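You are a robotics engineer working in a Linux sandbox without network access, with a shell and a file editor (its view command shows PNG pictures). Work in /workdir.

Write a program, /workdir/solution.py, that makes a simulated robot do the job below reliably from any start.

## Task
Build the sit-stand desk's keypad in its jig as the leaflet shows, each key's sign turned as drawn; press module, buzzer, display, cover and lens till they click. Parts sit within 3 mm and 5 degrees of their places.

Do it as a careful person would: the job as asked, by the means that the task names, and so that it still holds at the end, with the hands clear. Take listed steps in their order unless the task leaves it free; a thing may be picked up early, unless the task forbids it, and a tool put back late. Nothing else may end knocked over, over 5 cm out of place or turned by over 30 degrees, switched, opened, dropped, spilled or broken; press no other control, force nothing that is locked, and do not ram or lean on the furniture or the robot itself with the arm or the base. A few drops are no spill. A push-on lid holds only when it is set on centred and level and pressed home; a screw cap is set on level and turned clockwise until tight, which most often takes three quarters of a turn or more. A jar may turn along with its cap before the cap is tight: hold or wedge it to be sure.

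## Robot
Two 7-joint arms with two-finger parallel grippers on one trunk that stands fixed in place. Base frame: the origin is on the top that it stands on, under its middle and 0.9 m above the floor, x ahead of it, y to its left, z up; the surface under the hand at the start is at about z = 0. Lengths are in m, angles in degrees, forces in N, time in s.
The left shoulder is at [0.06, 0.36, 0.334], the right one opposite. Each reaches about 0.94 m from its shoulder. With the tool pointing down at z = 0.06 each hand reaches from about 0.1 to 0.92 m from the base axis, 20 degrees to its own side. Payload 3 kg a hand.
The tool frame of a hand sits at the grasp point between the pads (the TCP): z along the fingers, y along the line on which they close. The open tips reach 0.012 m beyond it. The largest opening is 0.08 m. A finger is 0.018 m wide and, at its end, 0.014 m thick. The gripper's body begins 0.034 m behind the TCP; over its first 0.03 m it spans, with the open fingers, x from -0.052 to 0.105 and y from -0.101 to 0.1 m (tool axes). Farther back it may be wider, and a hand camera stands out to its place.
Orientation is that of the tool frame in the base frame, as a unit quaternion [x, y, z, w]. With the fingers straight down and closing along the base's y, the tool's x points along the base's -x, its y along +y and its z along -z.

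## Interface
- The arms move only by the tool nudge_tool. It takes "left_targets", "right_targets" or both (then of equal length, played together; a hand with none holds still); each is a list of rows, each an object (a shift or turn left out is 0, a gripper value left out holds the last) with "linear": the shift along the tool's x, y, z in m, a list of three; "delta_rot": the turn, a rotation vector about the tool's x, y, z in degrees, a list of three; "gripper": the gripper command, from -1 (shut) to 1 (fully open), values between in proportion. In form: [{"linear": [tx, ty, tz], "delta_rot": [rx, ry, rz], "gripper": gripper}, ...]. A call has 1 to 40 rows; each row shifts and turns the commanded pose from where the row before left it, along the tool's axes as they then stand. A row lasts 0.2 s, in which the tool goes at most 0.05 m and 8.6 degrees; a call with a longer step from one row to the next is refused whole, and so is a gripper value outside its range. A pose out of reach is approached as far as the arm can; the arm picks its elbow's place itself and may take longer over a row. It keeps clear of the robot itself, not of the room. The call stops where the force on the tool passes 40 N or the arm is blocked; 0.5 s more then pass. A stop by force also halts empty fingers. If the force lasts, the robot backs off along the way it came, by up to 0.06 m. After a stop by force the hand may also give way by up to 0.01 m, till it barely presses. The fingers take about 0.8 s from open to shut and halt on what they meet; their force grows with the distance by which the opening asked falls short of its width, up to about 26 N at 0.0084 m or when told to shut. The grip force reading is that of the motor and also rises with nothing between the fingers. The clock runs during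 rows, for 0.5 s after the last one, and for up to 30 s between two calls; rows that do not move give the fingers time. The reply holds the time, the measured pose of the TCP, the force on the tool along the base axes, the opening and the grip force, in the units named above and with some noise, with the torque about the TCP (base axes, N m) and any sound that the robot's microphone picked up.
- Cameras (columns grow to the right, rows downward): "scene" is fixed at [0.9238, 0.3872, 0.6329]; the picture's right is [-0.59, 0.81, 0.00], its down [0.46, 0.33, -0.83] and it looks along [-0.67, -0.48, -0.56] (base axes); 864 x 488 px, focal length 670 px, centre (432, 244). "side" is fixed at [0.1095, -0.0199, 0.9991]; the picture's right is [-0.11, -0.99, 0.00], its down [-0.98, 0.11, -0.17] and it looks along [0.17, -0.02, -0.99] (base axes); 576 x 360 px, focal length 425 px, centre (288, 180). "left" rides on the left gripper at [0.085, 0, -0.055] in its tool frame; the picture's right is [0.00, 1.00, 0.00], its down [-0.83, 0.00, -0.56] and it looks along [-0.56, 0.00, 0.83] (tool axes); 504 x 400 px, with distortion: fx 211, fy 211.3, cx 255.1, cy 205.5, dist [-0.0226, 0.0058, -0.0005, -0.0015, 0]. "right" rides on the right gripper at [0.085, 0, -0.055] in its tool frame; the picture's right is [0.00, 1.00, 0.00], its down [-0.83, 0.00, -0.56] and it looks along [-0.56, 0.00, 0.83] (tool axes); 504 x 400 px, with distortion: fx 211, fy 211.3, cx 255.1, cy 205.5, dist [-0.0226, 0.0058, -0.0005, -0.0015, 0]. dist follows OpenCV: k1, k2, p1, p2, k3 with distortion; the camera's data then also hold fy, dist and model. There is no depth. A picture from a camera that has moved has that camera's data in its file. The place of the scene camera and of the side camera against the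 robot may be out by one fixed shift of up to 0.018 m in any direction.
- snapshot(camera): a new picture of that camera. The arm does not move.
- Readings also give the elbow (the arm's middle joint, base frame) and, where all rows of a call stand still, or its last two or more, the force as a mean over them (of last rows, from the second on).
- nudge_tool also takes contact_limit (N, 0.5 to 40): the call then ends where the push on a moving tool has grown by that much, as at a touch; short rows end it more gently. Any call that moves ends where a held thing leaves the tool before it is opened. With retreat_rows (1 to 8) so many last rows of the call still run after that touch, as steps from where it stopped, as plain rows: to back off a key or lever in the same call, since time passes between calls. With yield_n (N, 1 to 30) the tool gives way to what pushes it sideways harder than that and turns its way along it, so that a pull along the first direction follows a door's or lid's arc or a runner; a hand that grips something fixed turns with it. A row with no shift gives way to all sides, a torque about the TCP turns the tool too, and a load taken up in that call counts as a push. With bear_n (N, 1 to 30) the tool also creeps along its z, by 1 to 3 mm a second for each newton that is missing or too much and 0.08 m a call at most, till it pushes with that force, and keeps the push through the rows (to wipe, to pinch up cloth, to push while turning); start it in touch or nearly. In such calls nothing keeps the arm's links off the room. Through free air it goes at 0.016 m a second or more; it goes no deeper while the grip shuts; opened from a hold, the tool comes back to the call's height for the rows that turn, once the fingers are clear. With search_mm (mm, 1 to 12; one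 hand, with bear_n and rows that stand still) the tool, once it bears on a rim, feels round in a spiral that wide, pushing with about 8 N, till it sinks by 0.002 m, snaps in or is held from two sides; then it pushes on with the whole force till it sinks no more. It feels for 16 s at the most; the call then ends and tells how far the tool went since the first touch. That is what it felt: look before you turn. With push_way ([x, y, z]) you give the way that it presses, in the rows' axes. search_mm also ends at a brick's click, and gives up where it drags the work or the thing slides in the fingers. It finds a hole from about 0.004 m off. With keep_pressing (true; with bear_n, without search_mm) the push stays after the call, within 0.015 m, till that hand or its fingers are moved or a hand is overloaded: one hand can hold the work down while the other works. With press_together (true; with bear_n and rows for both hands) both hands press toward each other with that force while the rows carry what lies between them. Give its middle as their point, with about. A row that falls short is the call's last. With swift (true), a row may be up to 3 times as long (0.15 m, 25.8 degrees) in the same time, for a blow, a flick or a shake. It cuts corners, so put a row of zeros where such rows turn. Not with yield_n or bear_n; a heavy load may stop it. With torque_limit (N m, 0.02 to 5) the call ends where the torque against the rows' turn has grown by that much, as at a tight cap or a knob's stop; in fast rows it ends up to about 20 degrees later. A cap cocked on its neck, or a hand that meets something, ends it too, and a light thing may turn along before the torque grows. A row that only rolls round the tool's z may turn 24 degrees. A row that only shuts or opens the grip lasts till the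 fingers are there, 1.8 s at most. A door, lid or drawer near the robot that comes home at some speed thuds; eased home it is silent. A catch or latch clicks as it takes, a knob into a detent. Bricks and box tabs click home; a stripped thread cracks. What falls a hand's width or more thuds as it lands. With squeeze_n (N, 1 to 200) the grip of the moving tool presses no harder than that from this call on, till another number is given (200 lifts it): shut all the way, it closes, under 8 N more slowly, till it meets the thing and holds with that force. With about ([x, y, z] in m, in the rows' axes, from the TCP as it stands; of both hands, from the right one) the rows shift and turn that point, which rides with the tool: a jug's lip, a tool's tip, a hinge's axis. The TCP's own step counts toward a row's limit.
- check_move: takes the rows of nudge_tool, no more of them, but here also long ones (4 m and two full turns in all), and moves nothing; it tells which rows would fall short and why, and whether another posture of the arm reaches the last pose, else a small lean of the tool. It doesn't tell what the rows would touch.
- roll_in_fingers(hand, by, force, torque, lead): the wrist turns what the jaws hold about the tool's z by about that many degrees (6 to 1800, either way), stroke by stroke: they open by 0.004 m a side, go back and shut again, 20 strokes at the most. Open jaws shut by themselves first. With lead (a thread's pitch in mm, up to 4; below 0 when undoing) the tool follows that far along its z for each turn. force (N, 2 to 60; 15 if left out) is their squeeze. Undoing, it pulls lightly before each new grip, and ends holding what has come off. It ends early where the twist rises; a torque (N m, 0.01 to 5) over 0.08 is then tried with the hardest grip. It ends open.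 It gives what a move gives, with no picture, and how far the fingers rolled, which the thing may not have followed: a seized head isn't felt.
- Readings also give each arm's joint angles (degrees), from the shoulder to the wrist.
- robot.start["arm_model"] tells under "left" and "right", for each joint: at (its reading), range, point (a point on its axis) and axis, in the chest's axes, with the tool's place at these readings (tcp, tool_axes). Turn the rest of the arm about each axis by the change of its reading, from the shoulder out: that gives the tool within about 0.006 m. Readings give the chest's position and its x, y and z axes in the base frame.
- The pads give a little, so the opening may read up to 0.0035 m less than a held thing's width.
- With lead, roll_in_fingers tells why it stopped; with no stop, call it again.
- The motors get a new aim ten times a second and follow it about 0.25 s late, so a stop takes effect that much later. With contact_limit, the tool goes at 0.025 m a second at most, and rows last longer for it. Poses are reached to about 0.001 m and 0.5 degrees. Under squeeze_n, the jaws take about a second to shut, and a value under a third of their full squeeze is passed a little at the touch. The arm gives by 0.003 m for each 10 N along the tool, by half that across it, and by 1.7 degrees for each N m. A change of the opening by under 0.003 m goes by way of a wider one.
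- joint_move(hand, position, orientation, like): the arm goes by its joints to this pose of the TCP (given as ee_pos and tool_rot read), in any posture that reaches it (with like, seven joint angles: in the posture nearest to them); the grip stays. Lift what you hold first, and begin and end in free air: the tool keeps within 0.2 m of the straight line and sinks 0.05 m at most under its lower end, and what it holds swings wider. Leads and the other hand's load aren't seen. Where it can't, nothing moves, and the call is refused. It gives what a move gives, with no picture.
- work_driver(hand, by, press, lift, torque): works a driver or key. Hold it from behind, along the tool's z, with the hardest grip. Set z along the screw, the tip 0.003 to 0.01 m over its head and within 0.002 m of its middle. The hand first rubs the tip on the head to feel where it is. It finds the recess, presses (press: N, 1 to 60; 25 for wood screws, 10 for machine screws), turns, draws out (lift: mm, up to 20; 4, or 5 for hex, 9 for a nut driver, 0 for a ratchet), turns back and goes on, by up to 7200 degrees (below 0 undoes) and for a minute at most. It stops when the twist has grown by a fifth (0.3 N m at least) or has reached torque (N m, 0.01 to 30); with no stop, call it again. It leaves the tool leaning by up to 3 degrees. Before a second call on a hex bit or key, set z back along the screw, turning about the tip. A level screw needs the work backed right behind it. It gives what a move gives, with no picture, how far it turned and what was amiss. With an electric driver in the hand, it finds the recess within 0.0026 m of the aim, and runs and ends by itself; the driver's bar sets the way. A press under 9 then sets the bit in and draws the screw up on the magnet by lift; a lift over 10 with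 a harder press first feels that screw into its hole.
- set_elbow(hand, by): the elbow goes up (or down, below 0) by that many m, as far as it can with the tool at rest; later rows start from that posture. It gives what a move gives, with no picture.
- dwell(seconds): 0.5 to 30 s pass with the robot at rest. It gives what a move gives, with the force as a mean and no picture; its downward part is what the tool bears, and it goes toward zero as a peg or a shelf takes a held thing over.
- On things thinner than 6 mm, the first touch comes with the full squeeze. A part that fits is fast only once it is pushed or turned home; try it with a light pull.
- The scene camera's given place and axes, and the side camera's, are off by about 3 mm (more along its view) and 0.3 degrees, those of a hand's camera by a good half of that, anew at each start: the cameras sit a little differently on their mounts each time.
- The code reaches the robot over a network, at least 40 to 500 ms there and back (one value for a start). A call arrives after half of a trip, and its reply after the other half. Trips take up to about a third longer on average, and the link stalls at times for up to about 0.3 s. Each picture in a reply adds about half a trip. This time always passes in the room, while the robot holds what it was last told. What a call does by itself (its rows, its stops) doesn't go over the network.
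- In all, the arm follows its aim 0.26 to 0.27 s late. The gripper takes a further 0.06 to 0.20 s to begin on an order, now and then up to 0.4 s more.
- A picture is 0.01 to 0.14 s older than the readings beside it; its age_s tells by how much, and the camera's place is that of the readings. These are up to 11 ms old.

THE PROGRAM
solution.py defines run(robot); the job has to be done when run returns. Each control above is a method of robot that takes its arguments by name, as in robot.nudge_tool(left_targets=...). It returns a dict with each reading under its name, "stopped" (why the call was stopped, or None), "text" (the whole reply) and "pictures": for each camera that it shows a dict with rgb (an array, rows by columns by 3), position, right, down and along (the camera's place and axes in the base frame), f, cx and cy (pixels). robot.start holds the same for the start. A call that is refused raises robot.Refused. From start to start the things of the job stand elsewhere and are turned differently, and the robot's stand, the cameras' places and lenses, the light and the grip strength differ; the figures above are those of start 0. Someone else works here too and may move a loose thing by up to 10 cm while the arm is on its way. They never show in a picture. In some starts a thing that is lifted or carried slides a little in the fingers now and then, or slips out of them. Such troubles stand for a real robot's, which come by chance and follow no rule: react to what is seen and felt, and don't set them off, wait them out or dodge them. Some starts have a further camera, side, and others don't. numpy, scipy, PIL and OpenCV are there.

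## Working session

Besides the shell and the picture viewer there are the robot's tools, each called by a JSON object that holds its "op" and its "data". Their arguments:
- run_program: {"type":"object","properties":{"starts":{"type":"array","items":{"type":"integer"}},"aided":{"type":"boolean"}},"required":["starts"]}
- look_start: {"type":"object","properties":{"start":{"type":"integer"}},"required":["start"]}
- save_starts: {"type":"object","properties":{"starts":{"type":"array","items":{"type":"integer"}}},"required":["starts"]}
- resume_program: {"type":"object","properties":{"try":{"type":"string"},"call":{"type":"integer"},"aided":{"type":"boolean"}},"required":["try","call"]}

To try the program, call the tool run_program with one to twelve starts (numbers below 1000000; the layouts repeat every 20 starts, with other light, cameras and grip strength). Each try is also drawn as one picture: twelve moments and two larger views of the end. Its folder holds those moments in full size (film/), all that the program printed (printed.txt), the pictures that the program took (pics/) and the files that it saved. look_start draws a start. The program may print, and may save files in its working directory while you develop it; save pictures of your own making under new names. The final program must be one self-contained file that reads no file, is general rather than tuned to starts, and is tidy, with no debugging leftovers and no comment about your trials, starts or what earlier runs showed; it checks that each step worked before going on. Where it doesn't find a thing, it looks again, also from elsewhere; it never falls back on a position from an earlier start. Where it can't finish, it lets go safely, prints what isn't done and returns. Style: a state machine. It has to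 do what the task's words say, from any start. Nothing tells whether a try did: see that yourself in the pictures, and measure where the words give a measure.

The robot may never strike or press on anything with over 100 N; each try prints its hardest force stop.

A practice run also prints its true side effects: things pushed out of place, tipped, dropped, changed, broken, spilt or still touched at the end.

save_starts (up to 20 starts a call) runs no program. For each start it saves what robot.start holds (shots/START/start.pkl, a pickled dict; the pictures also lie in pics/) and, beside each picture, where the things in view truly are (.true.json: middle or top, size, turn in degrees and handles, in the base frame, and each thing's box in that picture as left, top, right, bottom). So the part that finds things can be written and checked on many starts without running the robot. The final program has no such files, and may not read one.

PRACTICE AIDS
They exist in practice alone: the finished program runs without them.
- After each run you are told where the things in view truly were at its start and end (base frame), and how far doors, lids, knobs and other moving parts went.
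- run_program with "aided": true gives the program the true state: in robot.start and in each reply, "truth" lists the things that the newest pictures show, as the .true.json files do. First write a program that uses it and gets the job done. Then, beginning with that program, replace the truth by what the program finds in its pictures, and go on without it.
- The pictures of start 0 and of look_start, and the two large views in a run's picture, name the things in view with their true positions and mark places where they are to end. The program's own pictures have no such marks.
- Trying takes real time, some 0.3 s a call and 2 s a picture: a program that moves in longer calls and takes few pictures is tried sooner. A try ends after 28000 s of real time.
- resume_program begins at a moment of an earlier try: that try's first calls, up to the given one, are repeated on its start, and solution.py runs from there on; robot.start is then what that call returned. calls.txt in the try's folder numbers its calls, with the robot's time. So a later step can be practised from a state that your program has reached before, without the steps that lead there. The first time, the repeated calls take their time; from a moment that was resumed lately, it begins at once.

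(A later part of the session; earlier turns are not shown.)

```bash
cd /workdir && cat src/e_bench.py src/f_arm.py
```

```text
# ---------------------------------------------------------------- the work place

TABLE = Block.of((-1000, 2000), (-2000, 2000), (-1000, TABLE_TOP / MM))
MAST = [Block.of((-30, 70), (-50, 50), (0, 50), round=True), Block.of((-5, 45), (-25, 25), (0, 900), round=True),
        Block.of((0, 97), (-27, 27), (100, 130))]
SURROUNDINGS = [Block.of((-1000, 2000), (side * 610, side * 2000), (0, 100)) for side in (-1, 1)]
HAND = [Block.of((-24, 24), (-102, 102), (-50, -34)), Block.of((-33, 33), (-102, 102), (-110, -50)),
        Block.of((-52, -28), (-18, 18), (-82, -46)), Block.of((30, 112), (-26, 26), (-100, -46)),
        Block.of((-55, 55), (-55, 55), (-260, -100), round=True)]
SEARCH_ORDER = [(BOARD, COVER, FRAME), (LENS, DISPLAY, SIT, STAND, DOME), (MODULE, ARROW), (BUZZER,)]
FOUND = 0.47        # the least score at which a thing counts as seen


@cache
def hand_skin(opening_mm):
    """Points over the fingers and, with a margin, over the rest of the hand."""
    return np.concatenate([block.skin(2.5 * MM) for block in finger_blocks(opening_mm * MM)]
                          + [block.at(np.eye(4), 3 * MM).skin(9 * MM) for block in HAND])


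def hand_points(opening, held=None, grip=None):
    points = hand_skin(round(opening / MM))
    return points if held is None else np.r_[points, apply(grip, held.kind.shape.skin)]


def is_clear(points, blocks, margin):
    for block in blocks:
        top = block.pose[2, 3] + np.abs(block.pose[2, :3]) @ block.half
        low = points[points[:, 2] < top + margin]
        if len(low) and block.distance(low).min() < margin:
            return False
    return True


class Bench:
    """What is known of the work place."""

    def __init__(self):
        self.mat = self.leaflet = self.jig = None
        self.risers = []
        self.loose = []
        self.built = {}         # for each step that is done, its part
        self.mistaken = []      # things that a closer look did not bear out

    def assembly(self):
        return [] if self.jig is None else [Thing(JIG, self.jig), *self.built.values()]

    def place_of(self, step):
        """Where a step's part belongs, going by the part that guides it."""
        keypad = self.jig
        for other, thing in self.built.items():
            if thing.kind is step.guide:
                keypad = thing.pose @ inverse(other.pose)
        return flat_pose([*keypad[:2, 3], BOARD_SEAT], yaw_of(keypad)) @ step.pose

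    def line_up(self, guide, views, blocks):
        """Measures a guide anew, since the keypad has some play in its jig."""
        for thing in self.built.values():
            if thing.kind is guide:
                others = [block for other in self.built.values() if other is not thing for block in other.blocks(MM)]
                fit = fit_shape(guide.shape, thing.pose, views, (1, 1, 0.05, 0.02, 0.02, 0.3), (3, 2, 1.5), blocks + others)
                if fit.count > 40 and fit.score > 0.55:
                    thing.pose = fit.pose

    def measure_placed(self, step, views):
        """The part of a step as it lies at its place."""
        kind, shape = step.kind, step.kind.shape
        self.line_up(step.guide, views, shape.blocks_at(self.place_of(step), 2 * MM))
        place = self.place_of(step)
        blocks = [block for other, thing in self.built.items()
                  if other is not step and thing.kind not in (BOARD, COVER) for block in thing.blocks()]

        def fit_from(start):
            return fit_shape(shape, slide(shape, start, views, 2 * MM, blocks).pose, views,
                             (1, 1, 1, 3, 3, 2), (3, 2, 1.5), blocks)

        fit = max((fit_from(shifted(place, rise * MM * Z)) for rise in (0, 2, 4, 6)),
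                  key=lambda fit: fit.score - 10 * abs(fit.pose[2, 3] - place[2, 3]))
        turned = [fit_from(shape.turned(fit.pose, rotation)) for rotation in lookalikes(kind)[1:] if rotation[2, 2] > 0]
        fit = max([fit] + [other for other in turned if other.score > fit.score + 0.05], key=lambda fit: fit.score)
        return Thing(kind, fit.pose, fit.score * min(1.0, 0.3 + 1.4 * colour_share(kind, fit.pose, views, blocks)))

    def record(self, step, pose):
        """Notes a step as done, with its part lying level at its seat."""
        height = self.place_of(step)[2, 3]
        self.built[step] = Thing(step.kind, flat_pose([*pose[:2, 3], height], yaw_of(pose)))

    def offset(self, step, thing):
        """How far a thing is from a step's place: sideways, upward, and its turn or tilt in degrees."""
        pose = inverse(self.place_of(step)) @ thing.pose
        yaw = wrap(yaw_of(pose), step.kind.period) if step.kind.period else 0
        return np.linalg.norm(pose[:2, 3]), pose[2, 3], max(abs(yaw), tilt_of(pose))

    def is_on_place(self, step, thing):
        """Whether a thing lies over a step's place, if not yet home."""
        return np.less(self.offset(step, thing), (2 * MM, 6 * MM, 20)).all()

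    def solids(self, but=None, grow=0.0):
        """The blocks of the jig and of all parts."""
        return [block for thing in self.assembly() + self.loose if thing is not but
                for block in thing.blocks(grow if thing in self.loose else 0.0)]

    def obstacles(self, but=None):
        standing = [block.at(np.eye(4), 3 * MM) for block in [*MAST, *SURROUNDINGS, self.leaflet] if block]
        return [block for block in [TABLE, self.mat] if block] + self.risers + standing + self.solids(but, 1 * MM)

    def missing(self):
        kinds = [step.kind for step in STEPS if step not in self.built]
        for thing in self.loose:
            if thing.kind in kinds:
                kinds.remove(thing.kind)
        return kinds

    def beyond_mat(self, place):
        """How far a place lies outside the mat's outline, and the direction away from the mat."""
        distances = self.mat.distance(np.r_[place[:2], -1] + MM * np.array([NEITHER, X, Y]))
        return distances[0], unit(np.r_[distances[1:] - distances[0], 0])

    def supports(self, kind, place, but=None):
        """The levels and slopes on which a thing may rest at a place."""
        radius = kind.shape.size.max() / 2 + 4 * MM
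        slopes = (12, 24) if kind.small else (4, 9)
        beyond, outward = self.beyond_mat(place)
        found = []
        if beyond < radius:
            found += [(MAT_TOP, NEITHER)] + [(MAT_TOP + RISER, NEITHER)] * (kind in RISERS)
        if beyond > -radius:
            found.append((TABLE_TOP, NEITHER))
        if abs(beyond) < radius:
            found += [(TABLE_TOP, np.cross(Z, outward) * slope) for slope in slopes]
        tops = {round(block.pose[2, 3] + block.half[2], 3) for block in self.solids(but) + self.risers
                if block.distance(np.r_[place[:2], block.pose[2, 3]][None])[0] < 0.6 * radius}
        found += [(top, NEITHER) for top in tops]
        if tops:
            found += [(level, axis * slopes[0] * 1.5) for level in (found[0][0], *sorted(tops)[:2])
                      for axis in (X, Y, -X, -Y)]
        return found

    def restings(self, kind, eye, point, rotation, but=None):
        """The poses in which a thing may rest whose top is seen from an eye toward a point."""
        poses = []
        for level, slope in self.supports(kind, point, but):
            leaning = turn(slope) @ rotation
            top = 2 * apply(kind.shape.resting(point, leaning, level), kind.shape.centre)[2] - level
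            place = eye + (point - eye) * (eye[2] - top) / (eye[2] - point[2])
            poses.append(kind.shape.resting(place, leaning, level))
        return poses

    def guesses(self, kind, count, views, top, taken):
        sightings = [sighting for rest in rests_of(kind) for sighting in top.candidates(kind, rest, count, taken)]
        return [recognise(kind, self.restings(kind, eye, point, rotation), best_views(point, views))
                for eye, point, rotation in sightings if best_views(point, views)]

    def find_jig(self, views):
        """The jig's rough pose, from single pictures, since the cameras are not yet matched to each other."""
        fits = [fit_shape(JIG.shape, make_pose(point, rotation), [view], (4, 4, 3, 0.5, 0.5, 2), (6, 4, 3, 2, 1.5))
                for _, point, rotation in TopView(views, JIG_TOP).candidates(JIG, np.eye(3), 3, [self.leaflet])
                for view in best_views(point, views)]
        best = max(fits, key=lambda fit: fit.evidence, default=None)
        if best is None or best.score < 0.55:
            return None
        return flat_pose([*best.pose[:2, 3], JIG_TOP], -90 + wrap(yaw_of(best.pose) + 90, 180))

    def search(self, views, kinds, on_things=False):
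        """Looks for one thing for each entry of kinds, and adds those that it finds."""
        top, kinds = TopView(views, 17 * MM), list(kinds)
        for group in SEARCH_ORDER:
            covered = [thing for thing in self.assembly() + self.loose if not on_things or thing.kind.small]
            taken = [self.leaflet] + [block for thing in covered for block in thing.blocks(-2 * MM * on_things)]
            guesses = [guess for kind in group if kind in kinds
                       for guess in self.guesses(kind, kinds.count(kind) + 1 + 2 * kind.small, views, top, taken)]
            for guess in sorted(guesses, key=lambda guess: -guess.score):
                others = [thing for thing in self.assembly() + self.loose if thing.kind is not FRAME or not on_things]
                others += [thing for thing in self.mistaken if thing.kind is guess.kind]
                if guess.score > FOUND and guess.kind in kinds and not any(map(guess.overlaps, others)):
                    kinds.remove(guess.kind)
                    self.add(guess)

    def add(self, thing):
        self.loose.append(thing)
        if thing.kind in RISERS and abs(thing.pose[2, 3] - MAT_TOP - RISER) < 2 * MM and tilt_of(thing.pose) < 2:
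            if self.beyond_mat(thing.centre)[0] < 0 and np.linalg.norm(thing.centre - self.jig[:3, 3]) > 0.06:
                self.risers += [block.at(thing.pose) for block in RISERS[thing.kind]]

    def measure(self, thing, views):
        """Measures a loose thing anew, from close pictures. Tells whether it is still there."""
        kind, centre = thing.kind, thing.centre
        blocks = self.solids(but=thing)
        upright = [turn(Z, yaw_of(thing.pose))] if tilt_of(thing.pose) < 45 else []
        starts = [thing.pose] + [kind.shape.resting(centre, rotation, level) for rotation in upright
                                 for level, slope in self.supports(kind, centre, thing) if not slope.any()]
        best = recognise(kind, starts, views, blocks, 4 * MM)
        if best.score < 0.6 or tilt_of(best.pose) > 5:
            top = TopView(views, centre[2] + kind.shape.size[2] / 2, centre, kind.shape.size[0] / 2 + 0.03)
            for rest in rests_of(kind):
                for eye, point, rotation in top.candidates(kind, rest, 1, self.solids(but=thing)):
                    guess = recognise(kind, self.restings(kind, eye, point, rotation, thing), views, blocks, 4 * MM)
                    if guess.score > best.score + 0.03:
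                        best = guess
        thing.pose, thing.score = best.pose, best.score
        return best.score > FOUND

    def drop_vanished(self, views):
        """Forgets the loose things that the pictures should show and do not."""
        for thing in list(self.loose):
            near = [view for view in best_views(thing.centre, views) if np.linalg.norm(view.eye - thing.centre) < 0.2]
            if near:
                fit = fit_shape(thing.kind.shape, thing.pose, near, (2, 2, 1, 2, 2, 3), blocks=self.solids(but=thing))
                if fit.count > 30 and fit.score < 0.25:
                    self.loose.remove(thing)


# ---------------------------------------------------------------- arms

DOWN = np.diag([-1.0, 1.0, -1.0])
GIVE = 0.3 * MM         # of the arm, along the tool, for each newton
WRIST_BACK, WRIST_ASIDE = 0.21, 0.088       # where the wrist lies from the TCP
FOLDED, STRETCHED = 0.215, 0.8              # how near to the shoulder and how far from it the wrist gets
EASY_POSTURE = [0, -10, 0, 140, 0, 50, 0]


class Trouble(Exception):
    """A step did not go as planned; the job takes it up again."""


def tool_pose(position, yaw, pitch=0.0):
    """The tool pointing down; a pitch above zero lifts the camera's side."""
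    return make_pose(position, turn(Z, yaw) @ turn(Y, pitch) @ DOWN)


def looking_at(point, yaw, pitch, distance):
    """The tool pose from which the hand's camera looks straight at a point."""
    tool = tool_pose(NEITHER, yaw, pitch)
    return shifted(tool, point - apply(tool @ CAMERA, distance * Z))


def backed_off(tool, distance):
    return shifted(tool, -distance * tool[:3, 2])


class Arm:
    """One arm: keeps track of its commanded pose and turns poses into rows."""

    def __init__(self, robot, side):
        self.robot, self.side = robot, side
        self.sign = 1 if side == 'left' else -1
        start = robot.start
        self.shoulder = np.array(start['chest position']) + start['arm_model'][side]['point'][0]
        self.rest = tool_pose((0.3, 0.62 * self.sign, 0.2), 0)
        self.mount = Mount()
        self.clicks = 0
        self.read(start)
        self.aim, self.width = self.pose, self.opening

    def read(self, reply):
        self.stopped = reply.get('stopped') or ''
        self.pose = make_pose(reply[self.side + '_ee_pos'],
                              Rotation.from_quat(reply[self.side + '_tool_rot']).as_matrix())
        self.opening = reply[self.side + '_opening']
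        self.force = np.array(reply[self.side + '_force'])
        self.joints = reply[self.side + '_joint angles']
        self.clicks += sum(str(reply.get('heard')).count(sound) for sound in ('snap', 'click'))

    @property
    def resting(self):
        return gap_between(self.pose, self.rest)[0] < 0.03

    @property
    def wound_up(self):
        """Whether the upper arm or the forearm is rolled so far round that little is in reach."""
        return max(abs(self.joints[2]), abs(self.joints[4])) > 110

    def wrist(self, pose):
        """A pose as yaw, lean and twist; the yaw is counted the way that the wrist can get there."""
        lean = swing(-Z, pose[:3, 2])
        yaw = yaw_of(make_pose(rotation=turn(-lean) @ pose[:3, :3] @ DOWN))
        reach = pose[:3, 3] - self.shoulder
        middle = np.degrees(np.arctan2(reach[1], reach[0])) - 45 * self.sign
        return middle + wrap(yaw - middle), lean, abs(wrap(yaw - middle))

    def effort(self, pose):
        """How awkward a pose is for the arm; beyond 10 it is not worth trying."""
        reach = apply(pose, -WRIST_BACK * Z) - self.shoulder
        bases = self.shoulder[:2] * [[1, 1], [1, -1]]

        def passes(post):
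            along = np.clip((post - bases[0]) @ reach[:2] / (reach[:2] @ reach[:2]), 0, 1)
            return np.linalg.norm(bases[0] + along * reach[:2] - post)

        fold = (reach @ reach + WRIST_ASIDE ** 2 - FOLDED ** 2) / (
            2 * WRIST_ASIDE * np.linalg.norm(np.cross(reach, pose[:3, 2])) + 1e-9)
        if fold < 0.6 or np.linalg.norm(reach) > STRETCHED or passes(MAST[1].pose[:2, 3]) < 0.1:
            return np.inf
        room = np.linalg.norm(apply(pose, hand_points(FULL_OPENING))[:, None, :2] - bases, axis=2).min()
        tightness = (max(0, 1 - fold) / 0.2, max(0, 0.1 - room) / 0.008, max(0, 0.195 - passes(bases[1])) / 0.018)
        return (np.square(tightness).sum() + (self.wrist(pose)[2] / 150) ** 4
                + ((np.linalg.norm(reach[:2]) - 0.44) / 0.3) ** 2)

    def course(self, start, goal):
        """Points from start to goal: a straight line, bent where it comes near the arm's own base."""
        points = np.linspace(start, goal, 41) - self.shoulder
        radii = np.hypot(points[:, 0], points[:, 1])
        points[:, :2] *= np.maximum(1, min(0.33, radii[0], radii[-1]) / radii)[:, None]
        return points + self.shoulder

    def path(self, start, goals, step, turn_step=7.5):
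        poses = []
        for goal in goals:
            (yaw0, lean0, _), (yaw1, lean1, _) = self.wrist(start), self.wrist(goal)
            distance, angle = gap_between(start, goal)
            if angle < 30 and distance < 0.1:
                yaw1 = yaw0 + wrap(yaw1 - yaw0)
            course = self.course(start[:3, 3], goal[:3, 3])
            length = 40 * np.linalg.norm(np.diff(course, axis=0), axis=1).max()
            sweep = abs(yaw1 - yaw0) + np.linalg.norm(lean1 - lean0)
            count = max(1, int(np.ceil(max(length / step, sweep / turn_step) - 1e-6)))
            for t in np.arange(1, count + 1) / count:
                rotation = turn(lean0 + t * (lean1 - lean0)) @ turn(Z, yaw0 + t * (yaw1 - yaw0)) @ DOWN
                poses.append(make_pose([np.interp(40 * t, np.arange(41), c) for c in course.T], rotation))
            start = goal
        return poses

    @staticmethod
    def rows(start, poses):
        steps = [inverse(a) @ b for a, b in zip([start] + poses, poses)]
        return [{'linear': s[:3, 3].tolist(), 'delta_rot': turn_of(s[:3, :3]).tolist()} for s in steps]

    def send(self, rows, end, **options):
        """Runs rows that should end at a pose. Tells whether they did."""
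        reply = self.robot.nudge_tool(**{self.side + '_targets': rows}, **options)
        self.read(reply)
        distance, angle = gap_between(self.pose, end)
        self.aim = end if not self.stopped and distance < 3 * MM and angle < 1 else self.pose
        return not self.stopped and distance < 12 * MM and angle < 4

    def move(self, *goals, step=0.04, **options):
        poses = self.path(self.aim, goals, step)
        for first in range(0, len(poses), 40):
            piece = poses[first:first + 40]
            if not self.send(self.rows(self.aim, piece), piece[-1], **options):
                return False
        return True

    def can_reach(self, *goals):
        paths = (self.path(self.aim, goals, 0.04 * scale, 7.5 * scale) for scale in (1, 2, 4, 8))
        rows = self.rows(self.aim, next(poses for poses in paths if len(poses) <= 40))
        try:
            reply = self.robot.check_move(**{self.side + '_targets': rows})
        except self.robot.Refused:
            return False
        return 'short' not in reply['text']

    def move_by_joints(self, goal):
        """Goes to a pose in free air, into an easy posture."""
        orientation = Rotation.from_matrix(goal[:3, :3]).as_quat().tolist()
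        try:
            self.read(self.robot.joint_move(hand=self.side, position=goal[:3, 3].tolist(),
                                            orientation=orientation, like=EASY_POSTURE))
        except self.robot.Refused:
            return
        self.aim = self.pose

    def settle(self, goal, gains=(0.7, 0.45, 0.3)):
        """Brings the tool onto a goal close by. It lands with some scatter, so the corrections fade."""
        for gain in gains:
            miss = goal[:3, 3] - self.pose[:3, 3]
            twist = turn_of(goal[:3, :3] @ self.pose[:3, :3].T)
            self.move(make_pose(self.aim[:3, 3] + gain * miss, turn(gain * twist) @ self.aim[:3, :3]))

    def feel(self, shift, limit=3, step=2 * MM):
        """Shifts the tool slowly. Tells whether it got there without a touch."""
        return self.move(shifted(self.aim, shift), step=step, contact_limit=limit)

    def bear(self, force, shifts=(NEITHER,) * 8, **options):
        """Pushes along the fingers with a force while the tool shifts, then eases off where it has got to."""
        self.send([{'linear': (shift @ self.aim[:3, :3]).tolist()} for shift in shifts], self.aim,
                  bear_n=force, **options)
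        if not self.stopped:
            push = max(0.0, -self.force @ self.pose[:3, 2])
            self.send([{'linear': [0, 0, -GIVE * push]}], self.pose)

    def wiggle(self, centre, radius):
        """Bears lightly on the work and circles round a place, so that a part on a rim drops in."""
        circle = [centre + radius * turn(Z, angle) @ X for angle in range(0, 361, 30)]
        self.bear(3, np.diff([self.pose[:3, 3], *[centre] * 3, *circle, *[centre] * 3], axis=0) * [1, 1, 0])

    def set_width(self, width):
        self.width = float(np.clip(width, 0, FULL_OPENING))
        self.send([{'gripper': 2 * self.width / FULL_OPENING - 1}, {}, {}], self.aim)

    def grip(self):
        """Closes the fingers gently on a thing, and then with the full squeeze."""
        self.send([{'gripper': -1}], self.aim, squeeze_n=6)
        self.send([{'gripper': -1}, {}], self.aim, squeeze_n=200)

    def look(self):
        picture = self.robot.snapshot(camera=self.side)['pictures'][self.side]
        return View(picture, self.pose, self.width, self.mount)
```

```bash
cd /workdir && cat src/g_plan.py
```

```text
# ---------------------------------------------------------------- planning grasps and routes

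HOVER = 35 * MM                 # how far from a grasp the hand stops to look
CARRY_HEIGHT = 46 * MM          # of the lowest point of hand and load
PITCHES = np.arange(-26, 51, 2)
LEANS = (0, -26, -18, -10, 10, 20, 30, 38, 44, 49)
ASIDES = (-30, -26, -15, 15, 26, 30)
WIDEST = 0.066
PAD = 9 * MM                    # half the width of a finger


@dataclass(eq=False)
class Plan:
    arm: Arm
    thing: Thing
    grasp: np.ndarray
    opening: float                      # of the fingers as they come down
    cost: float
    seat: np.ndarray = None             # the thing's pose on the keypad; None if it is only to be laid down better
    seating: np.ndarray = None          # the tool's pose as it puts the thing in
    bar: float = 0                      # the width of a bar by which the thing is taken

    @property
    def tools(self):
        return [self.grasp] if self.seat is None else [self.seating, self.grasp]


def upright_grasp(kind, yaw):
    """The tool's pose in the frame of a part that it holds from above."""
    return tool_pose((0, 0, kind.tips * MM + TIP), yaw)


def grip_of(thing, tool):
    """The thing's pose in the tool frame once the pads have squared it."""
    grip = inverse(tool) @ thing.pose
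    axes = grip[:3, :3].T
    if thing.kind.body.round and abs(axes[2, 1]) < 0.7:
        axis = Y - axes[2] * axes[2, 1]
    else:
        axis = max([*axes, *-axes], key=lambda axis: axis[1])
    rotation, centre = turn(swing(axis, Y)), apply(grip, thing.kind.shape.centre)
    return make_pose(centre * [1, 0, 1] - rotation @ centre, rotation) @ grip


def width_in(kind, grip, inset=0.0):
    """How wide a thing is between the pads, or between the pads less a rim."""
    points = apply(grip, kind.shape.skin)
    between = (np.abs(points[:, 0]) < PAD - inset) & (points[:, 2] < TIP - inset)
    return 2 * np.abs(points[between, 1]).max(initial=0)


def best_pitch(grip):
    """The pitch at which the hand lays a held thing down most nearly upright, and the tilt that remains."""
    ups = np.sin(np.radians(PITCHES)) * grip[0, 2] - np.cos(np.radians(PITCHES)) * grip[2, 2]
    tilts = np.degrees(np.arccos(np.clip(ups, -1, 1)))
    best = (tilts + 0.2 * np.abs(PITCHES)).argmin()
    return PITCHES[best], tilts[best]


def inward(pose):
    """The pose moved to the open middle of the work place."""
    return make_pose((0.37, np.clip(pose[1, 3], -0.2, 0.2), pose[2, 3]), pose[:3, :3])


def closing_lines(thing):
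    """The directions along which the fingers can close on a thing, each with a cost."""
    axes = thing.pose[:3, :3].T
    if not thing.kind.body.round:
        exact = [axis for axis, size in zip(axes, thing.kind.shape.size) if size < WIDEST]
    elif abs(axes[2, 2]) > 0.8:
        exact = [turn(axes[2], angle) @ axes[0] for angle in range(0, 180, 15)]
    else:
        exact = [unit(np.cross(Z, axes[2])), axes[2]]
    lines = []
    for line in exact:
        level = unit(line * [1, 1, 0])
        if abs(line[2]) < 0.55:
            lines += [(line, 0.0)] + [(level, 1.0)] * int(abs(line[2]) > 0.1)
            if not thing.kind.body.round or abs(axes[2, 2]) <= 0.8:
                lines += [(turn(Z, skew) @ level, 4.0) for skew in (-18, 18)]
    return lines


class Planner:
    """Finds grasps, places and routes that touch nothing."""

    def __init__(self, bench, arms):
        self.bench, self.arms = bench, arms

    def fits(self, tool, opening, obstacles, held=None, grip=None, margin=0.4 * MM):
        return is_clear(apply(tool, hand_points(opening, held, grip)), obstacles, margin)

    def opening_for(self, thing, grasp, obstacles):
        """How far to open the fingers for a grasp; None if there is no room for it."""
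        width = width_in(thing.kind, inverse(grasp) @ thing.pose)
        closed = width_in(thing.kind, grip_of(thing, grasp))
        for opening in (width + 14 * MM, width + 7 * MM):
            if (opening <= FULL_OPENING and self.fits(grasp, opening, obstacles + thing.blocks())
                    and self.fits(backed_off(grasp, HOVER), opening, obstacles)
                    and all(self.fits(grasp, less, obstacles) for less in np.linspace(closed, width, 3))):
                return opening
        return None

    def detour(self, arm, grasp):
        """The cost of getting to a grasp from where the arm is."""
        distance, angle = gap_between(arm.pose, backed_off(grasp, HOVER))
        if distance < 0.012 and angle < 12:
            return -1.5 + angle / 20
        return 0.5 * distance + angle / 500 + 0.4 * arm.resting

    def has_room(self, step, tool, width):
        """Whether the hand can let a part go at its place."""
        lifted = shifted(tool, Z * MM * max(0, step.floor + 1 - step.kind.tips))
        return width < WIDEST and self.fits(lifted, width + 6 * MM, self.bench.obstacles())

    def seatings(self, step):
        """The yaws, in the part's frame, at which the hand has room to put it in, with the tool's pose."""
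        grasps = {yaw: upright_grasp(step.kind, yaw) for yaw in (0, 90, 180, 270)}
        return {yaw: self.bench.place_of(step) @ grasp for yaw, grasp in grasps.items()
                if self.has_room(step, self.bench.place_of(step) @ grasp, width_in(step.kind, inverse(grasp)))}

    def direct_plans(self, step, things):
        """Plans in which the hand takes a part and puts it straight in, the best first.

        Where room is short, the hand grips a little higher, or sets down aside of a long part.
        """
        kind, seatings, plans = step.kind, self.seatings(step), []
        offsets = [np.array([0, aside, -lift]) for aside in ((0,) if kind.small else (0, -7, 7, -11, 11))
                   for lift in (0, 0.8, 1.6)]
        for thing in [thing for thing in things if tilt_of(thing.pose) < 35]:
            obstacles = self.bench.obstacles(but=thing)
            for yaw in range(0, 360, 90 if kind.period else 15):
                yaws = [other for other in seatings if not kind.period or (other - yaw) % kind.period == 0]
                for offset in offsets if yaws else ():
                    grasp = thing.pose @ upright_grasp(kind, yaw) @ make_pose(offset * MM)
                    opening = self.opening_for(thing, grasp, obstacles)
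                    if opening:
                        tight = opening < width_in(kind, inverse(grasp) @ thing.pose) + 10 * MM
                        cost = np.abs(offset) @ [0, 0.2, 1] + 0.5 * tight
                        plans += [Plan(arm, thing, grasp, opening,
                                       cost + arm.effort(grasp) + self.detour(arm, grasp)
                                       + arm.effort(seatings[other]) + 0.5 * (other % 180 != 0),
                                       step.pose @ flat_pose(NEITHER, other - yaw), seatings[other])
                                  for arm in self.arms for other in yaws
                                  if arm.effort(grasp) < 4 and arm.effort(seatings[other]) < 10]
                        break
        return sorted(plans, key=lambda plan: plan.cost)

    def bar_plans(self, things):
        """Plans in which the fingers reach into two key holes, to shift a long part by the bar between them."""
        plans, opening = [], 20 * MM
        for thing, arm, yaw in itertools.product(things, self.arms, (90, 270)):
            if thing.kind in BARS and tilt_of(thing.pose) < 15:
                at, width = BARS[thing.kind]
                grasp = thing.pose @ make_pose(at * X) @ upright_grasp(thing.kind, yaw)
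                if arm.effort(grasp) < 10 and self.fits(grasp, opening, self.bench.obstacles(but=thing)):
                    cost = arm.effort(grasp) + self.detour(arm, grasp)
                    plans.append(Plan(arm, thing, grasp, opening, cost, bar=width))
        return sorted(plans, key=lambda plan: plan.cost)

    def shifting_plans(self, things, asides=(0,)):
        """Plans in which the hand takes a thing any way it can, to lay it down free and more upright.

        With the hand set aside of the thing (mm), one finger sweeps it to the middle as the fingers close.
        """
        options = []
        for thing in things:
            small, length = thing.kind.small, thing.kind.shape.size[0]
            for (line, cost), sign, pitch, share in itertools.product(
                    closing_lines(thing), (1, -1), LEANS if small else (0,),
                    (0,) if small else (0, -0.15, 0.15, -0.3, 0.3)):
                across = sign * line
                along = turn(across, pitch) @ unit(across * across[2] - Z)
                front = np.cross(across, along)
                point = apply(thing.pose, thing.kind.body.pose[:3, 3] + share * length * X)
                middle = make_pose(point + 0.8 * PAD * front * front[2], np.c_[front, across, along])
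                laying, tilt = best_pitch(grip_of(thing, middle))
                cost += max(0, tilt - 15) / 5 + (abs(pitch) + abs(laying)) / 60 + 6 * abs(share)
                for arm, aside in itertools.product(self.arms, asides):
                    tool = shifted(middle, aside * MM * across)
                    effort = arm.effort(backed_off(tool, 9 * MM))
                    if effort < 10:
                        effort += abs(aside) / 15 + self.detour(arm, backed_off(tool, 9 * MM))
                        options.append((cost + effort, arm, thing, tool))
        for cost, arm, thing, tool in sorted(options, key=lambda option: option[0]):
            obstacles = self.bench.obstacles(but=thing)
            for depth in (6, 8.5, 10, 11.2, 12.2, 13):
                grasp = backed_off(tool, depth * MM)
                grip = grip_of(thing, grasp)
                if width_in(thing.kind, grip, 1 * MM) > width_in(thing.kind, grip) - 1 * MM > 0:
                    opening = self.opening_for(thing, grasp, obstacles)
                    if opening:
                        yield Plan(arm, thing, grasp, opening, cost)
                        break

    def layings(self, arm, held, grip, opening):
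        """Tool poses that lay a held thing down on a free spot of the mat, the best first."""
        bench, shape = self.bench, held.kind.shape
        spots = np.array([[x, y, MAT_TOP + 4 * MM] for x in np.arange(0.28, 0.45, 0.015)
                          for y in np.arange(-0.24, 0.25, 0.02)])
        room = np.min([block.distance(spots) for block in bench.solids() + bench.risers + [bench.leaflet]]
                      + [-bench.mat.distance(spots - Z) + 0.02], axis=0)
        worth = np.minimum(room, 0.06) - 0.1 * np.abs(spots[:, :2] - (0.36, 0.05 * arm.sign)).sum(1)
        pitch = best_pitch(grip)[0]
        things = [block for block in bench.obstacles() if block is not TABLE and block is not bench.mat]
        for spot in spots[np.argsort(-worth)[:60]]:
            poses = []
            for yaw in range(0, 360, 45 if held.kind.small else 90):
                tool = tool_pose(NEITHER, yaw, pitch)
                tool = shifted(tool, spot - apply(tool @ grip, shape.centre))
                lowest = apply(tool, hand_points(opening, held, grip))[:, 2].min()
                poses.append(shifted(tool, Z * (MAT_TOP - lowest)))
            for tool in sorted(poses, key=arm.effort)[:4]:
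                corners = apply(tool @ grip, shape.skin)
                if (bench.mat.distance(corners - Z).max() < -3 * MM
                        and self.fits(tool, opening + 0.01, things, held, grip, margin=4 * MM)):
                    yield tool

    def is_free_way(self, arm, start, goals, points, margin=4 * MM):
        obstacles = self.bench.obstacles()
        return all(is_clear(apply(pose, points), obstacles, margin) for pose in arm.path(start, goals, 0.025, 12)[:-1])

    def routes(self, arm, goal, opening, held=None, grip=None):
        """Lists of poses by which the hand gets to a goal, the lowest and shortest first."""
        points = hand_points(opening, held, grip)

        def raised(pose, height):
            return shifted(pose, Z * max(0, height - apply(pose, points)[:, 2].min()))

        for height in CARRY_HEIGHT + np.array([0, 0.03, 0.09]) + 0.02 * (held is not None and not held.kind.small):
            first, last = raised(arm.aim, height), raised(goal, height)
            for by_way in ([], [inward(first)], [inward(last)], [inward(first), inward(last)]):
                if self.is_free_way(arm, first, [*by_way, last], points):
                    yield [first, *by_way, last, goal]
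```

```bash
cd /workdir && sed -n 1,280p src/h_job.py
```

```text
# ---------------------------------------------------------------- the job

# Where each hand's camera looks straight down from, for the left arm; the right one is its mirror image.
SURVEY_SPOTS = [(0.36, 0.38), (0.26, 0.28), (0.23, 0.19), (0.23, 0.08), (0.23, -0.03),
                (0.41, -0.03), (0.41, 0.08), (0.41, 0.19), (0.41, 0.30)]
OVERHEAD = 34       # the pitch at which the camera looks straight down
COVERS = {FRAME: (DOME,), COVER: (ARROW, SIT, STAND)}


class State(Enum):
    CLEAR_VIEW = auto()
    FIND_LEAFLET = auto()
    SURVEY = auto()
    NEXT_STEP = auto()
    REVIEW = auto()
    SEARCH = auto()
    CHOOSE_GRASP = auto()
    RECONSIDER = auto()
    INSPECT = auto()
    PICK = auto()
    CARRY = auto()
    INSERT = auto()
    LAY_DOWN = auto()
    CHECK = auto()
    PRESS = auto()
    RECOVER = auto()
    LEAVE = auto()
    END = auto()


# How often a state may come up within one step before the job gives up.
LIMITS = {State.SURVEY: 3, State.SEARCH: 14, State.RECONSIDER: 4, State.INSPECT: 30, State.INSERT: 12,
          State.LAY_DOWN: 12, State.CHECK: 16, State.RECOVER: 12}


class Job:
    """The state machine. Each state is a method of the same name that returns the next state."""

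    def __init__(self, robot):
        self.arms = [Arm(robot, 'right'), Arm(robot, 'left')]
        self.bench = Bench()
        self.planner = Planner(self.bench, self.arms)
        self.step = self.plan = None
        self.held = self.grip = None        # the thing in the hand, and its pose in the tool frame
        self.inspected = None               # the thing that was last measured from close by
        self.last_seen = None               # where to look first for a thing that is missing
        self.barred = []                    # arms and tool poses that went wrong or are out of reach
        self.searches = self.misses = self.presses = self.clicks_before = 0
        self.visits = Counter()

    def run(self):
        state = State.CLEAR_VIEW
        while state is not State.END:
            self.visits[state] += 1
            if self.visits[state] > LIMITS.get(state, np.inf):
                state = State.LEAVE
            try:
                state = getattr(self, state.name.lower())()
            except Trouble as trouble:
                print(f'{self.step.kind.name if self.step else "Preparing"}: {trouble}')
                state = State.RECOVER

    # -------- moving and looking

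    def use(self, arm):
        """Puts the other arm out of the way."""
        if arm is not self.arm:
            self.park()
            self.arm = arm

    def park(self):
        if not self.arm.resting:
            self.loosen()
            self.travel(self.arm.rest)

    def go(self, *goals, **options):
        if not self.arm.move(*goals, **options):
            raise Trouble(self.arm.stopped or 'the hand did not arrive')

    def reach(self, goal):
        """Takes the hand to a goal by the first free route that the arm can follow. Tells whether it got there."""
        arm = self.arm
        for failed in range(3):
            routes = self.planner.routes(arm, goal, arm.width, self.held, self.grip)
            route = next((route for route in itertools.islice(routes, failed, 6) if arm.can_reach(*route)), None)
            if route is None:
                break
            if arm.move(*route):
                return True
            if arm.stopped:
                raise Trouble(arm.stopped)
        return False

    def travel(self, goal):
        if not self.reach(goal):
            self.unwind()
            if not self.reach(goal):
                raise Trouble('no free way for the hand')

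    def unwind(self):
        """Lifts the hand into the open as far as the arm lets it, and there takes up an easy posture."""
        arm, points = self.arm, hand_points(self.arm.width, self.held, self.grip)
        middle = tool_pose((0.38, 0.2 * arm.sign, 0.3), 0)
        for share in (0, 0.5, 1, 0, 1):
            way = middle[:3, 3] - arm.aim[:3, 3]
            goal = shifted(arm.aim, way * [share, share, max(share, 0.3)])
            if np.linalg.norm(way) > 0.02 and self.planner.is_free_way(arm, arm.aim, [goal], points, MM):
                arm.move(goal)
        if arm.pose[2, 3] > 0.15:
            arm.move_by_joints(middle)

    def loosen(self):
        if self.arm.wound_up:
            self.unwind()

    def can_work_at(self, tool):
        above = backed_off(tool, HOVER)
        return (self.arm.can_reach(above, tool)
                or self.arm.can_reach(inward(self.arm.aim), inward(above), above, tool))

    def is_barred(self, plan):
        return any(arm is plan.arm and np.less(gap_between(pose, tool), (3 * MM, degrees)).all()
                   for arm, pose, degrees in self.barred for tool in plan.tools)

    def is_in_reach(self, plan):
        self.use(plan.arm)
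        for tool in [plan.grasp] if self.inspected is plan.thing else plan.tools:
            if not self.can_work_at(tool):
                self.barred.append((plan.arm, tool, 3))
                return False
        return True

    def look_from(self, poses):
        """A picture from the first of the poses that the hand can take; the list is empty if there is none."""
        for pose in poses:
            if (self.arm.effort(pose) < 3
                    and self.planner.fits(pose, self.arm.width, self.bench.obstacles(), margin=5 * MM)
                    and self.can_work_at(pose) and self.reach(pose)):
                return [self.arm.look()]
        return []

    def look_at(self, point, pitch):
        yaw = self.arm.wrist(self.arm.aim)[0]
        return self.look_from(looking_at(point, yaw + more, pitch, 0.14) for more in (0, 90, -90))

    def second_look(self, point, tool):
        """A picture of a point from another side than the camera has with the tool at a pose."""
        yaw, lean, _ = self.arm.wrist(tool)
        pitch = lean @ turn(Z, yaw) @ Y
        pitches = [other for other in (25, 10, 0, 40, -10) if abs(other - pitch) > 18]
        poses = [looking_at(point, yaw + more, other, distance)
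                 for more in (0, 30, -30) for other in pitches for distance in (0.14, 0.17)]
        return self.look_from(poses + [backed_off(tool, 2.5 * HOVER)])

    def scan(self, shift=0.0):
        """Pictures of the whole work place, taken by both hands."""
        views = []
        for arm in sorted(self.arms, key=lambda arm: arm.resting):
            self.use(arm)
            if arm.width < 0.07:
                arm.set_width(FULL_OPENING)
            own = []
            for x, y in SURVEY_SPOTS:
                own += self.look_from(looking_at((x + more, (y + shift) * arm.sign, 0), -90 * arm.sign, OVERHEAD, 0.21)
                                      for more in (0, 0.03, 0.06, -0.03))
            if own:
                arm.mount.balance(own)
            views += own
        if not views:
            raise Trouble('the hands cannot look over the work place')
        return views

    def calibrate(self):
        """Measures the jig and how the working hand's camera sits, from several sides."""
        arm, bench, views = self.arm, self.bench, []
        for yaw, pitch, distance in ((90, 30, 0.16), (90, 0, 0.13), (180, 0, 0.13), (0, -10, 0.15), (0, 30, 0.16)):
            views += self.look_from([looking_at(bench.jig[:3, 3], -yaw * arm.sign, pitch, distance)])
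        fit = fit_shape(JIG.shape, bench.jig, views, (5, 5, 0.1, 0.1, 0.1, 2), (8, 6, 4, 3, 2, 1.5), mount=arm.mount)
        if len(views) < 2 or fit.score < 0.6:
            raise Trouble('the jig cannot be measured')
        return fit.pose

    # -------- states: getting to know the work place

    def clear_view(self):
        for arm in self.arms:
            self.arm = arm
            x, y, z = arm.pose[:3, 3]
            self.go(tool_pose((x, y, max(z, 0.35)), 0), tool_pose((min(x, 0.38), y, 0.35), 0), arm.rest)
            if arm.opening < 0.075:
                arm.set_width(FULL_OPENING)
        return State.FIND_LEAFLET

    def find_leaflet(self):
        for arm, pitch in itertools.product(self.arms, (-10, -20)):
            self.use(arm)
            views = [view for y in (0.12, -0.08)
                     for view in self.look_from([tool_pose((0.34, y * arm.sign, 0.22), 0, pitch)])]
            self.bench.leaflet = len(views) == 2 and locate_leaflet(*views) or None
            if self.bench.leaflet:
                return State.SURVEY
        print('The leaflet is not to be seen.')
        return State.LEAVE

    def survey(self):
        bench = self.bench
        views = self.scan(0.03 * (self.visits[State.SURVEY] - 1))
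        bench.mat = locate_mat(views)
        bench.jig = bench.mat and bench.find_jig(views)
        if bench.jig is None:
            return State.SURVEY
        jigs = []
        for arm in sorted(self.arms, key=lambda arm: arm.resting):
            self.use(arm)
            jigs.append(self.calibrate())
        bench.jig = flat_pose([*np.mean(jigs, axis=0)[:2, 3], JIG_TOP], np.mean([yaw_of(jig) for jig in jigs]))
        for view in views:
            view.remount()
        bench.mat = locate_mat(views)
        bench.search(views, bench.missing())
        return State.NEXT_STEP

    def next_step(self):
        self.step = next((step for step in STEPS if step not in self.bench.built), None)
        self.visits.clear()
        self.barred, self.last_seen, self.searches, self.presses = [], None, 0, 0
        if self.step is None:
            return State.LEAVE
        self.loosen()
        return State.REVIEW if self.step.kind in COVERS else State.CHOOSE_GRASP

    def review(self):
        """Looks over the parts that only lie in their places, before the next one covers them."""
        bench, arm = self.bench, self.arm
        steps = [step for step in bench.built if step.kind in COVERS[self.step.kind]]
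        middle = np.mean([bench.place_of(step)[:3, 3] for step in steps], axis=0)
        if arm.width < 0.05:
            arm.set_width(0.06)
        views = self.look_at(middle, OVERHEAD) + self.look_at(middle, 5)
        for step in steps if views else ():
            thing = bench.measure_placed(step, views)
            if thing.score < 0.3 or np.greater(bench.offset(step, thing), (2.5 * MM, 2.5 * MM, 8)).any():
                print(f'{step.kind.name}: it is no longer in its place')
                del bench.built[step]
                bench.loose += [thing] * (thing.score > FOUND)
        return State.CHOOSE_GRASP if all(step in bench.built for step in steps) else State.NEXT_STEP

    def search(self):
        """Looks for the missing parts: first around where one was last, then everywhere."""
        bench, before = self.bench, len(self.bench.loose)
        self.searches += 1
        if self.searches > 4:
            print(f'The {self.step.kind.name} is not to be found.')
            return State.LEAVE
        self.loosen()
        if self.searches == 1 and self.last_seen is not None:
            if self.arm.width < 0.05:
                self.arm.set_width(FULL_OPENING)
            yaw, views = self.arm.wrist(self.arm.aim)[0], []
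            for shift in (0.05 * Y, -0.05 * Y):
                views += self.look_from(looking_at(self.last_seen + shift + more * X, other, OVERHEAD, 0.17)
                                        for more in (0, -0.05, 0.05) for other in (yaw, -90 * self.arm.sign))
        else:
            views = self.scan(0.025 * (self.searches - 2))
        if views:
            bench.drop_vanished(views)
            for on_things in (False, True):
                bench.search(views, bench.missing(), on_things)
        if self.searches == 3 and len(bench.loose) == before:
            bench.mistaken.clear()
        self.inspected = None
        return State.CHOOSE_GRASP

    # -------- states: taking a part

    def choose_grasp(self):
        bench, planner, step = self.bench, self.planner, self.step
```

```bash
cd /workdir && sed -n 280,530p src/h_job.py
```

```text
        bench, planner, step = self.bench, self.planner, self.step
        things = [thing for thing in bench.loose if thing.kind is step.kind]
        if not things:
            return State.SEARCH
        for thing in things:
            if self.presses == 0 and bench.is_on_place(step, thing) and self.look_at(thing.centre, 10):
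                bench.loose.remove(thing)
                self.clicks_before = self.arm.clicks
                return State.CHECK
        in_the_way = [other for other in bench.loose if other not in things
                      and any(other.distance_to(thing) < 0.03 for thing in things)]
        for plans in (planner.direct_plans(step, things), planner.bar_plans(things), planner.shifting_plans(things),
                      planner.shifting_plans(things, ASIDES), planner.shifting_plans(in_the_way)):
            for plan in itertools.islice(itertools.filterfalse(self.is_barred, plans), 20):
                if self.is_in_reach(plan):
                    self.plan = plan
                    distance, angle = gap_between(self.arm.pose, backed_off(plan.grasp, HOVER))
                    ready = self.inspected is plan.thing and distance < 0.012 and angle < 12
                    return State.PICK if ready else State.INSPECT
        self.last_seen = things[0].centre
        return State.RECONSIDER

    def reconsider(self):
        """With no way to take a part, starts afresh: from an easy posture, and with a new look at it."""
        print(f'{self.step.kind.name}: there is no way to take it')
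        self.unwind()
        self.bench.loose = [thing for thing in self.bench.loose if thing.kind is not self.step.kind]
        self.barred, self.searches = [], 0
        return State.SEARCH

    def inspect(self):
        plan, arm, bench = self.plan, self.arm, self.bench
        thing, hover = plan.thing, backed_off(plan.grasp, HOVER)
        self.inspected, self.last_seen = None, thing.centre
        if abs(arm.width - plan.opening) > 4 * MM:
            arm.set_width(plan.opening)
        views = self.second_look(thing.centre, plan.grasp)
        if not self.reach(hover):
            self.barred.append((arm, plan.grasp, 3))
            return State.CHOOSE_GRASP
        views.append(arm.look())
        count, before = len(bench.loose), Thing(thing.kind, thing.pose)
        if bench.measure(thing, views):
            self.inspected, self.searches = thing, 0
        else:
            bench.loose.remove(thing)
            bench.mistaken.append(before)
        bench.drop_vanished(views)
        if len(bench.loose) < count:
            bench.search(views, bench.missing())
        return State.CHOOSE_GRASP

    def pick(self):
        plan, arm = self.plan, self.arm
        thing, self.inspected = plan.thing, None
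        if abs(arm.width - plan.opening) > 3 * MM:
            arm.set_width(plan.opening)
        self.go(backed_off(plan.grasp, HOVER))
        self.barred.append((arm, plan.grasp, 20))
        if not arm.feel(plan.grasp[:3, 2] * (HOVER - 8 * MM), limit=4, step=4 * MM):
            raise Trouble('the fingers met something on the way down')
        arm.settle(backed_off(plan.grasp, 8 * MM), gains=(0.7, 0.4))
        if not arm.feel(plan.grasp[:3, 2] * 8 * MM, limit=4) and gap_between(arm.pose, plan.grasp)[0] > 2.5 * MM:
            raise Trouble('the fingers met something on the way down')
        bite = apply(thing.pose, thing.kind.shape.skin)[:, 2].max() - apply(plan.grasp, TIP * Z)[2]
        if bite < 2 * MM:
            arm.feel((bite - 2.6 * MM) * Z, limit=2, step=MM)
        arm.grip()
        grip = inverse(arm.pose) @ thing.pose if plan.bar else grip_of(thing, arm.pose)
        width = plan.bar or width_in(thing.kind, grip)
        if not -4 * MM < arm.opening - width < 2 * MM:
            arm.set_width(plan.opening)
            raise Trouble('the fingers did not close on it')
        self.held, self.grip, arm.width = thing, grip, width
        self.bench.loose.remove(thing)
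        self.misses = self.presses = 0
        if not arm.feel(12 * MM * Z, limit=8, step=4 * MM):
            raise Trouble(arm.stopped or 'it does not come up')
        self.barred.pop()
        return State.LAY_DOWN if plan.seat is None else State.CARRY

    def reach_free_spot(self):
        layings = self.planner.layings(self.arm, self.held, self.grip, self.arm.width)
        return any(self.arm.effort(tool) < 6 and self.can_work_at(tool) and self.reach(shifted(tool, 12 * MM * Z))
                   for tool in itertools.islice(layings, 16))

    def lay_down(self):
        arm, held, bench = self.arm, self.held, self.bench
        if not self.reach_free_spot():
            self.unwind()
            if not self.reach_free_spot():
                raise Trouble('there is no free spot to lay it on')
        arm.feel(-Z * (apply(arm.pose, hand_points(arm.width, held, self.grip))[:, 2].min() - MAT_TOP + 3 * MM))
        self.last_seen = apply(arm.pose @ self.grip, held.kind.shape.centre)
        held.pose = arm.pose @ self.grip
        self.release(10 * MM)
        if tilt_of(held.pose) < 8:
            bench.loose.append(held)
        self.searches = 0
        return State.CHOOSE_GRASP if held in bench.loose else State.SEARCH

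    def release(self, spare):
        self.arm.set_width(self.arm.width + spare)
        self.held = None
        self.go(backed_off(self.arm.aim, HOVER), step=0.02)

    # -------- states: putting a part in

    def tool_goal(self):
        return self.bench.place_of(self.step) @ inverse(self.step.pose) @ self.plan.seat @ inverse(self.grip)

    def carry(self):
        arm, step = self.arm, self.step
        hover = shifted(self.tool_goal(), Z * (step.entry + 18) * MM)
        if gap_between(arm.pose, hover)[0] < 0.03:
            self.go(hover)
        else:
            self.travel(hover)
        view = arm.look()
        fit = self.measure_held(view)
        expected, centre = view.tool @ self.grip, step.kind.shape.centre
        distance, angle = gap_between(expected, fit.pose)
        if step.kind.small:
            rays = unit(np.array([apply(expected, centre), apply(fit.pose, centre)]) - view.eye)
            distance = np.linalg.norm(rays[1] - rays[0]) * np.linalg.norm(expected[:3, 3] - view.eye)
        if abs(arm.opening - arm.width) > 4 * MM or fit.score < 0.25:
            raise Trouble('it is not in the fingers as it was')
        if distance > 1.7 * MM or angle > (10 if step.kind.small else 1):
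            print(f'{step.kind.name}: it has slid in the fingers')
            self.grip = inverse(view.tool) @ fit.pose
            self.misses += 1
            can_go_on = (not step.kind.small and self.misses < 4 and angle < 15
                         and self.planner.has_room(step, self.tool_goal(), arm.width))
            return State.CARRY if can_go_on else State.LAY_DOWN
        self.bench.line_up(step.guide, [view], step.kind.shape.blocks_at(view.tool @ self.grip, 1 * MM))
        return State.INSERT

    def measure_held(self, view):
        """The held part as it sits in the fingers, between which it can only slide and pivot."""
        shape, axes, expected = self.held.kind.shape, view.tool[:3, :3], view.tool @ self.grip
        starts = [slide(shape, shape.turned(expected, turn(self.grip[1, :3], pitch)), [view], 6 * MM,
                        axes=(0.3 * axes[:, 0], axes[:, 2])).pose for pitch in (0, -3, 3, -7, 7, -14, 14)]
        plain, *others = [fit_shape(shape, start, [view], (0.5, 0.2, 1.0, 0.1, 3, 0.1), (3, 2, 1.5), axes=axes)
                          for start in [expected, *starts]]
        return max([plain] + [fit for fit in others if fit.score > plain.score + 0.1], key=lambda fit: fit.score)

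    def insert(self):
        arm, step = self.arm, self.step
        goal = self.tool_goal()
        rest = max(0.0, step.floor - step.kind.tips) * MM
        self.clicks_before = arm.clicks

        def is_above(height):
            return arm.clicks == self.clicks_before and arm.pose[2, 3] - goal[2, 3] - rest > height

        def lower():
            arm.feel(Z * (goal[2, 3] - 3 * MM - arm.pose[2, 3]))

        above = shifted(goal, Z * (step.entry + 2) * MM)
        self.go(above, step=0.01)
        arm.settle(above)
        lower()
        for radius in (0.8 * MM, 1.4 * MM):
            if is_above(0.9 * MM):
                arm.wiggle(goal[:3, 3], radius)
                lower()
        if is_above(1.4 * MM) and step.kind is not DOME:
            arm.bear(8, search_mm=3)
        if is_above(1.4 * MM):
            print(f'{step.kind.name}: it does not go in')
            self.go(shifted(arm.aim, Z * (step.entry + 4) * MM), step=0.004)
            self.misses += 1
            return State.CARRY if self.misses < 2 else State.LAY_DOWN
        if step.clicks:
            arm.bear(14)
        self.release(6 * MM)
        return State.CHECK

    def check(self):
        arm, step, bench = self.arm, self.step, self.bench
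        place = bench.place_of(step)
        thing = bench.measure_placed(step, [arm.look()] + self.second_look(place[:3, 3], arm.aim))
        on_place = thing.score > 0.4 and bench.is_on_place(step, thing)
        home = on_place and np.less(bench.offset(step, thing), (2 * MM, 1.5 * MM, 4.5)).all()
        if (arm.clicks > self.clicks_before or home and self.presses == 2) if step.clicks else home:
            bench.record(step, thing.pose if home else bench.place_of(step))
            return State.NEXT_STEP
        if on_place and self.presses < 2:
            return State.PRESS
        self.last_seen, self.searches = place[:3, 3], 0
        if thing.score > FOUND:
            bench.loose.append(thing)
        raise Trouble('it is not home')

    def press(self):
        arm, step = self.arm, self.step
        size, place = step.kind.shape.size, self.bench.place_of(step)
        self.presses += 1
        arm.set_width(max(0.0, size[1] - 0.026) if size[1] > 0.03 else 0.0)
        yaw = min((yaw_of(place), yaw_of(place) + 180), key=lambda yaw: arm.effort(tool_pose(place[:3, 3], yaw)))
        for share in (0,) if step.kind.small else (0, -0.42, 0.42):
            top = tool_pose(apply(place, (share * size[0], 0, size[2] + TIP)), yaw)
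            self.travel(shifted(top, 10 * MM * Z))
            arm.feel(-14 * MM * Z)
            arm.bear(22 if step.clicks else 6)
            self.go(backed_off(arm.aim, HOVER), step=0.02)
        arm.set_width(size[1] + 0.02)
        return State.CHECK

    # -------- states: when it goes wrong, and the end

    def recover(self):
        arm = self.arm
        if self.bench.jig is None or self.step is None:
            arm.move(backed_off(arm.aim, 0.02))
            return State.SURVEY if self.bench.leaflet else State.CLEAR_VIEW
        if self.held:
            self.last_seen, self.searches = arm.pose[:3, 3] * [1, 1, 0], 0
            arm.send([{}] * 3, arm.aim)
            if arm.opening > arm.width - 4 * MM:
                return State.LAY_DOWN
            self.held = None
            arm.set_width(arm.width + 6 * MM)
        arm.move(backed_off(arm.aim, max(0.0, CARRY_HEIGHT + TIP - arm.pose[2, 3])), step=0.01)
        self.inspected = None
        return State.CHOOSE_GRASP

    def leave(self):
        arm = self.arm
        if self.held:
            arm.feel(-Z * arm.pose[2, 3])
            arm.set_width(arm.width + 8 * MM)
            self.held = None
            arm.move(backed_off(arm.aim, HOVER), step=0.02)
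        try:
            self.park()
        except Trouble:
            arm.move(shifted(arm.aim, 0.1 * Z))
        left = [step.kind.name for step in STEPS if step not in self.bench.built]
        print('Not done: ' + ', '.join(left) if left else 'The keypad is built.')
        return State.END


def run(robot):
    cv2.setNumThreads(1)
    Job(robot).run()
```

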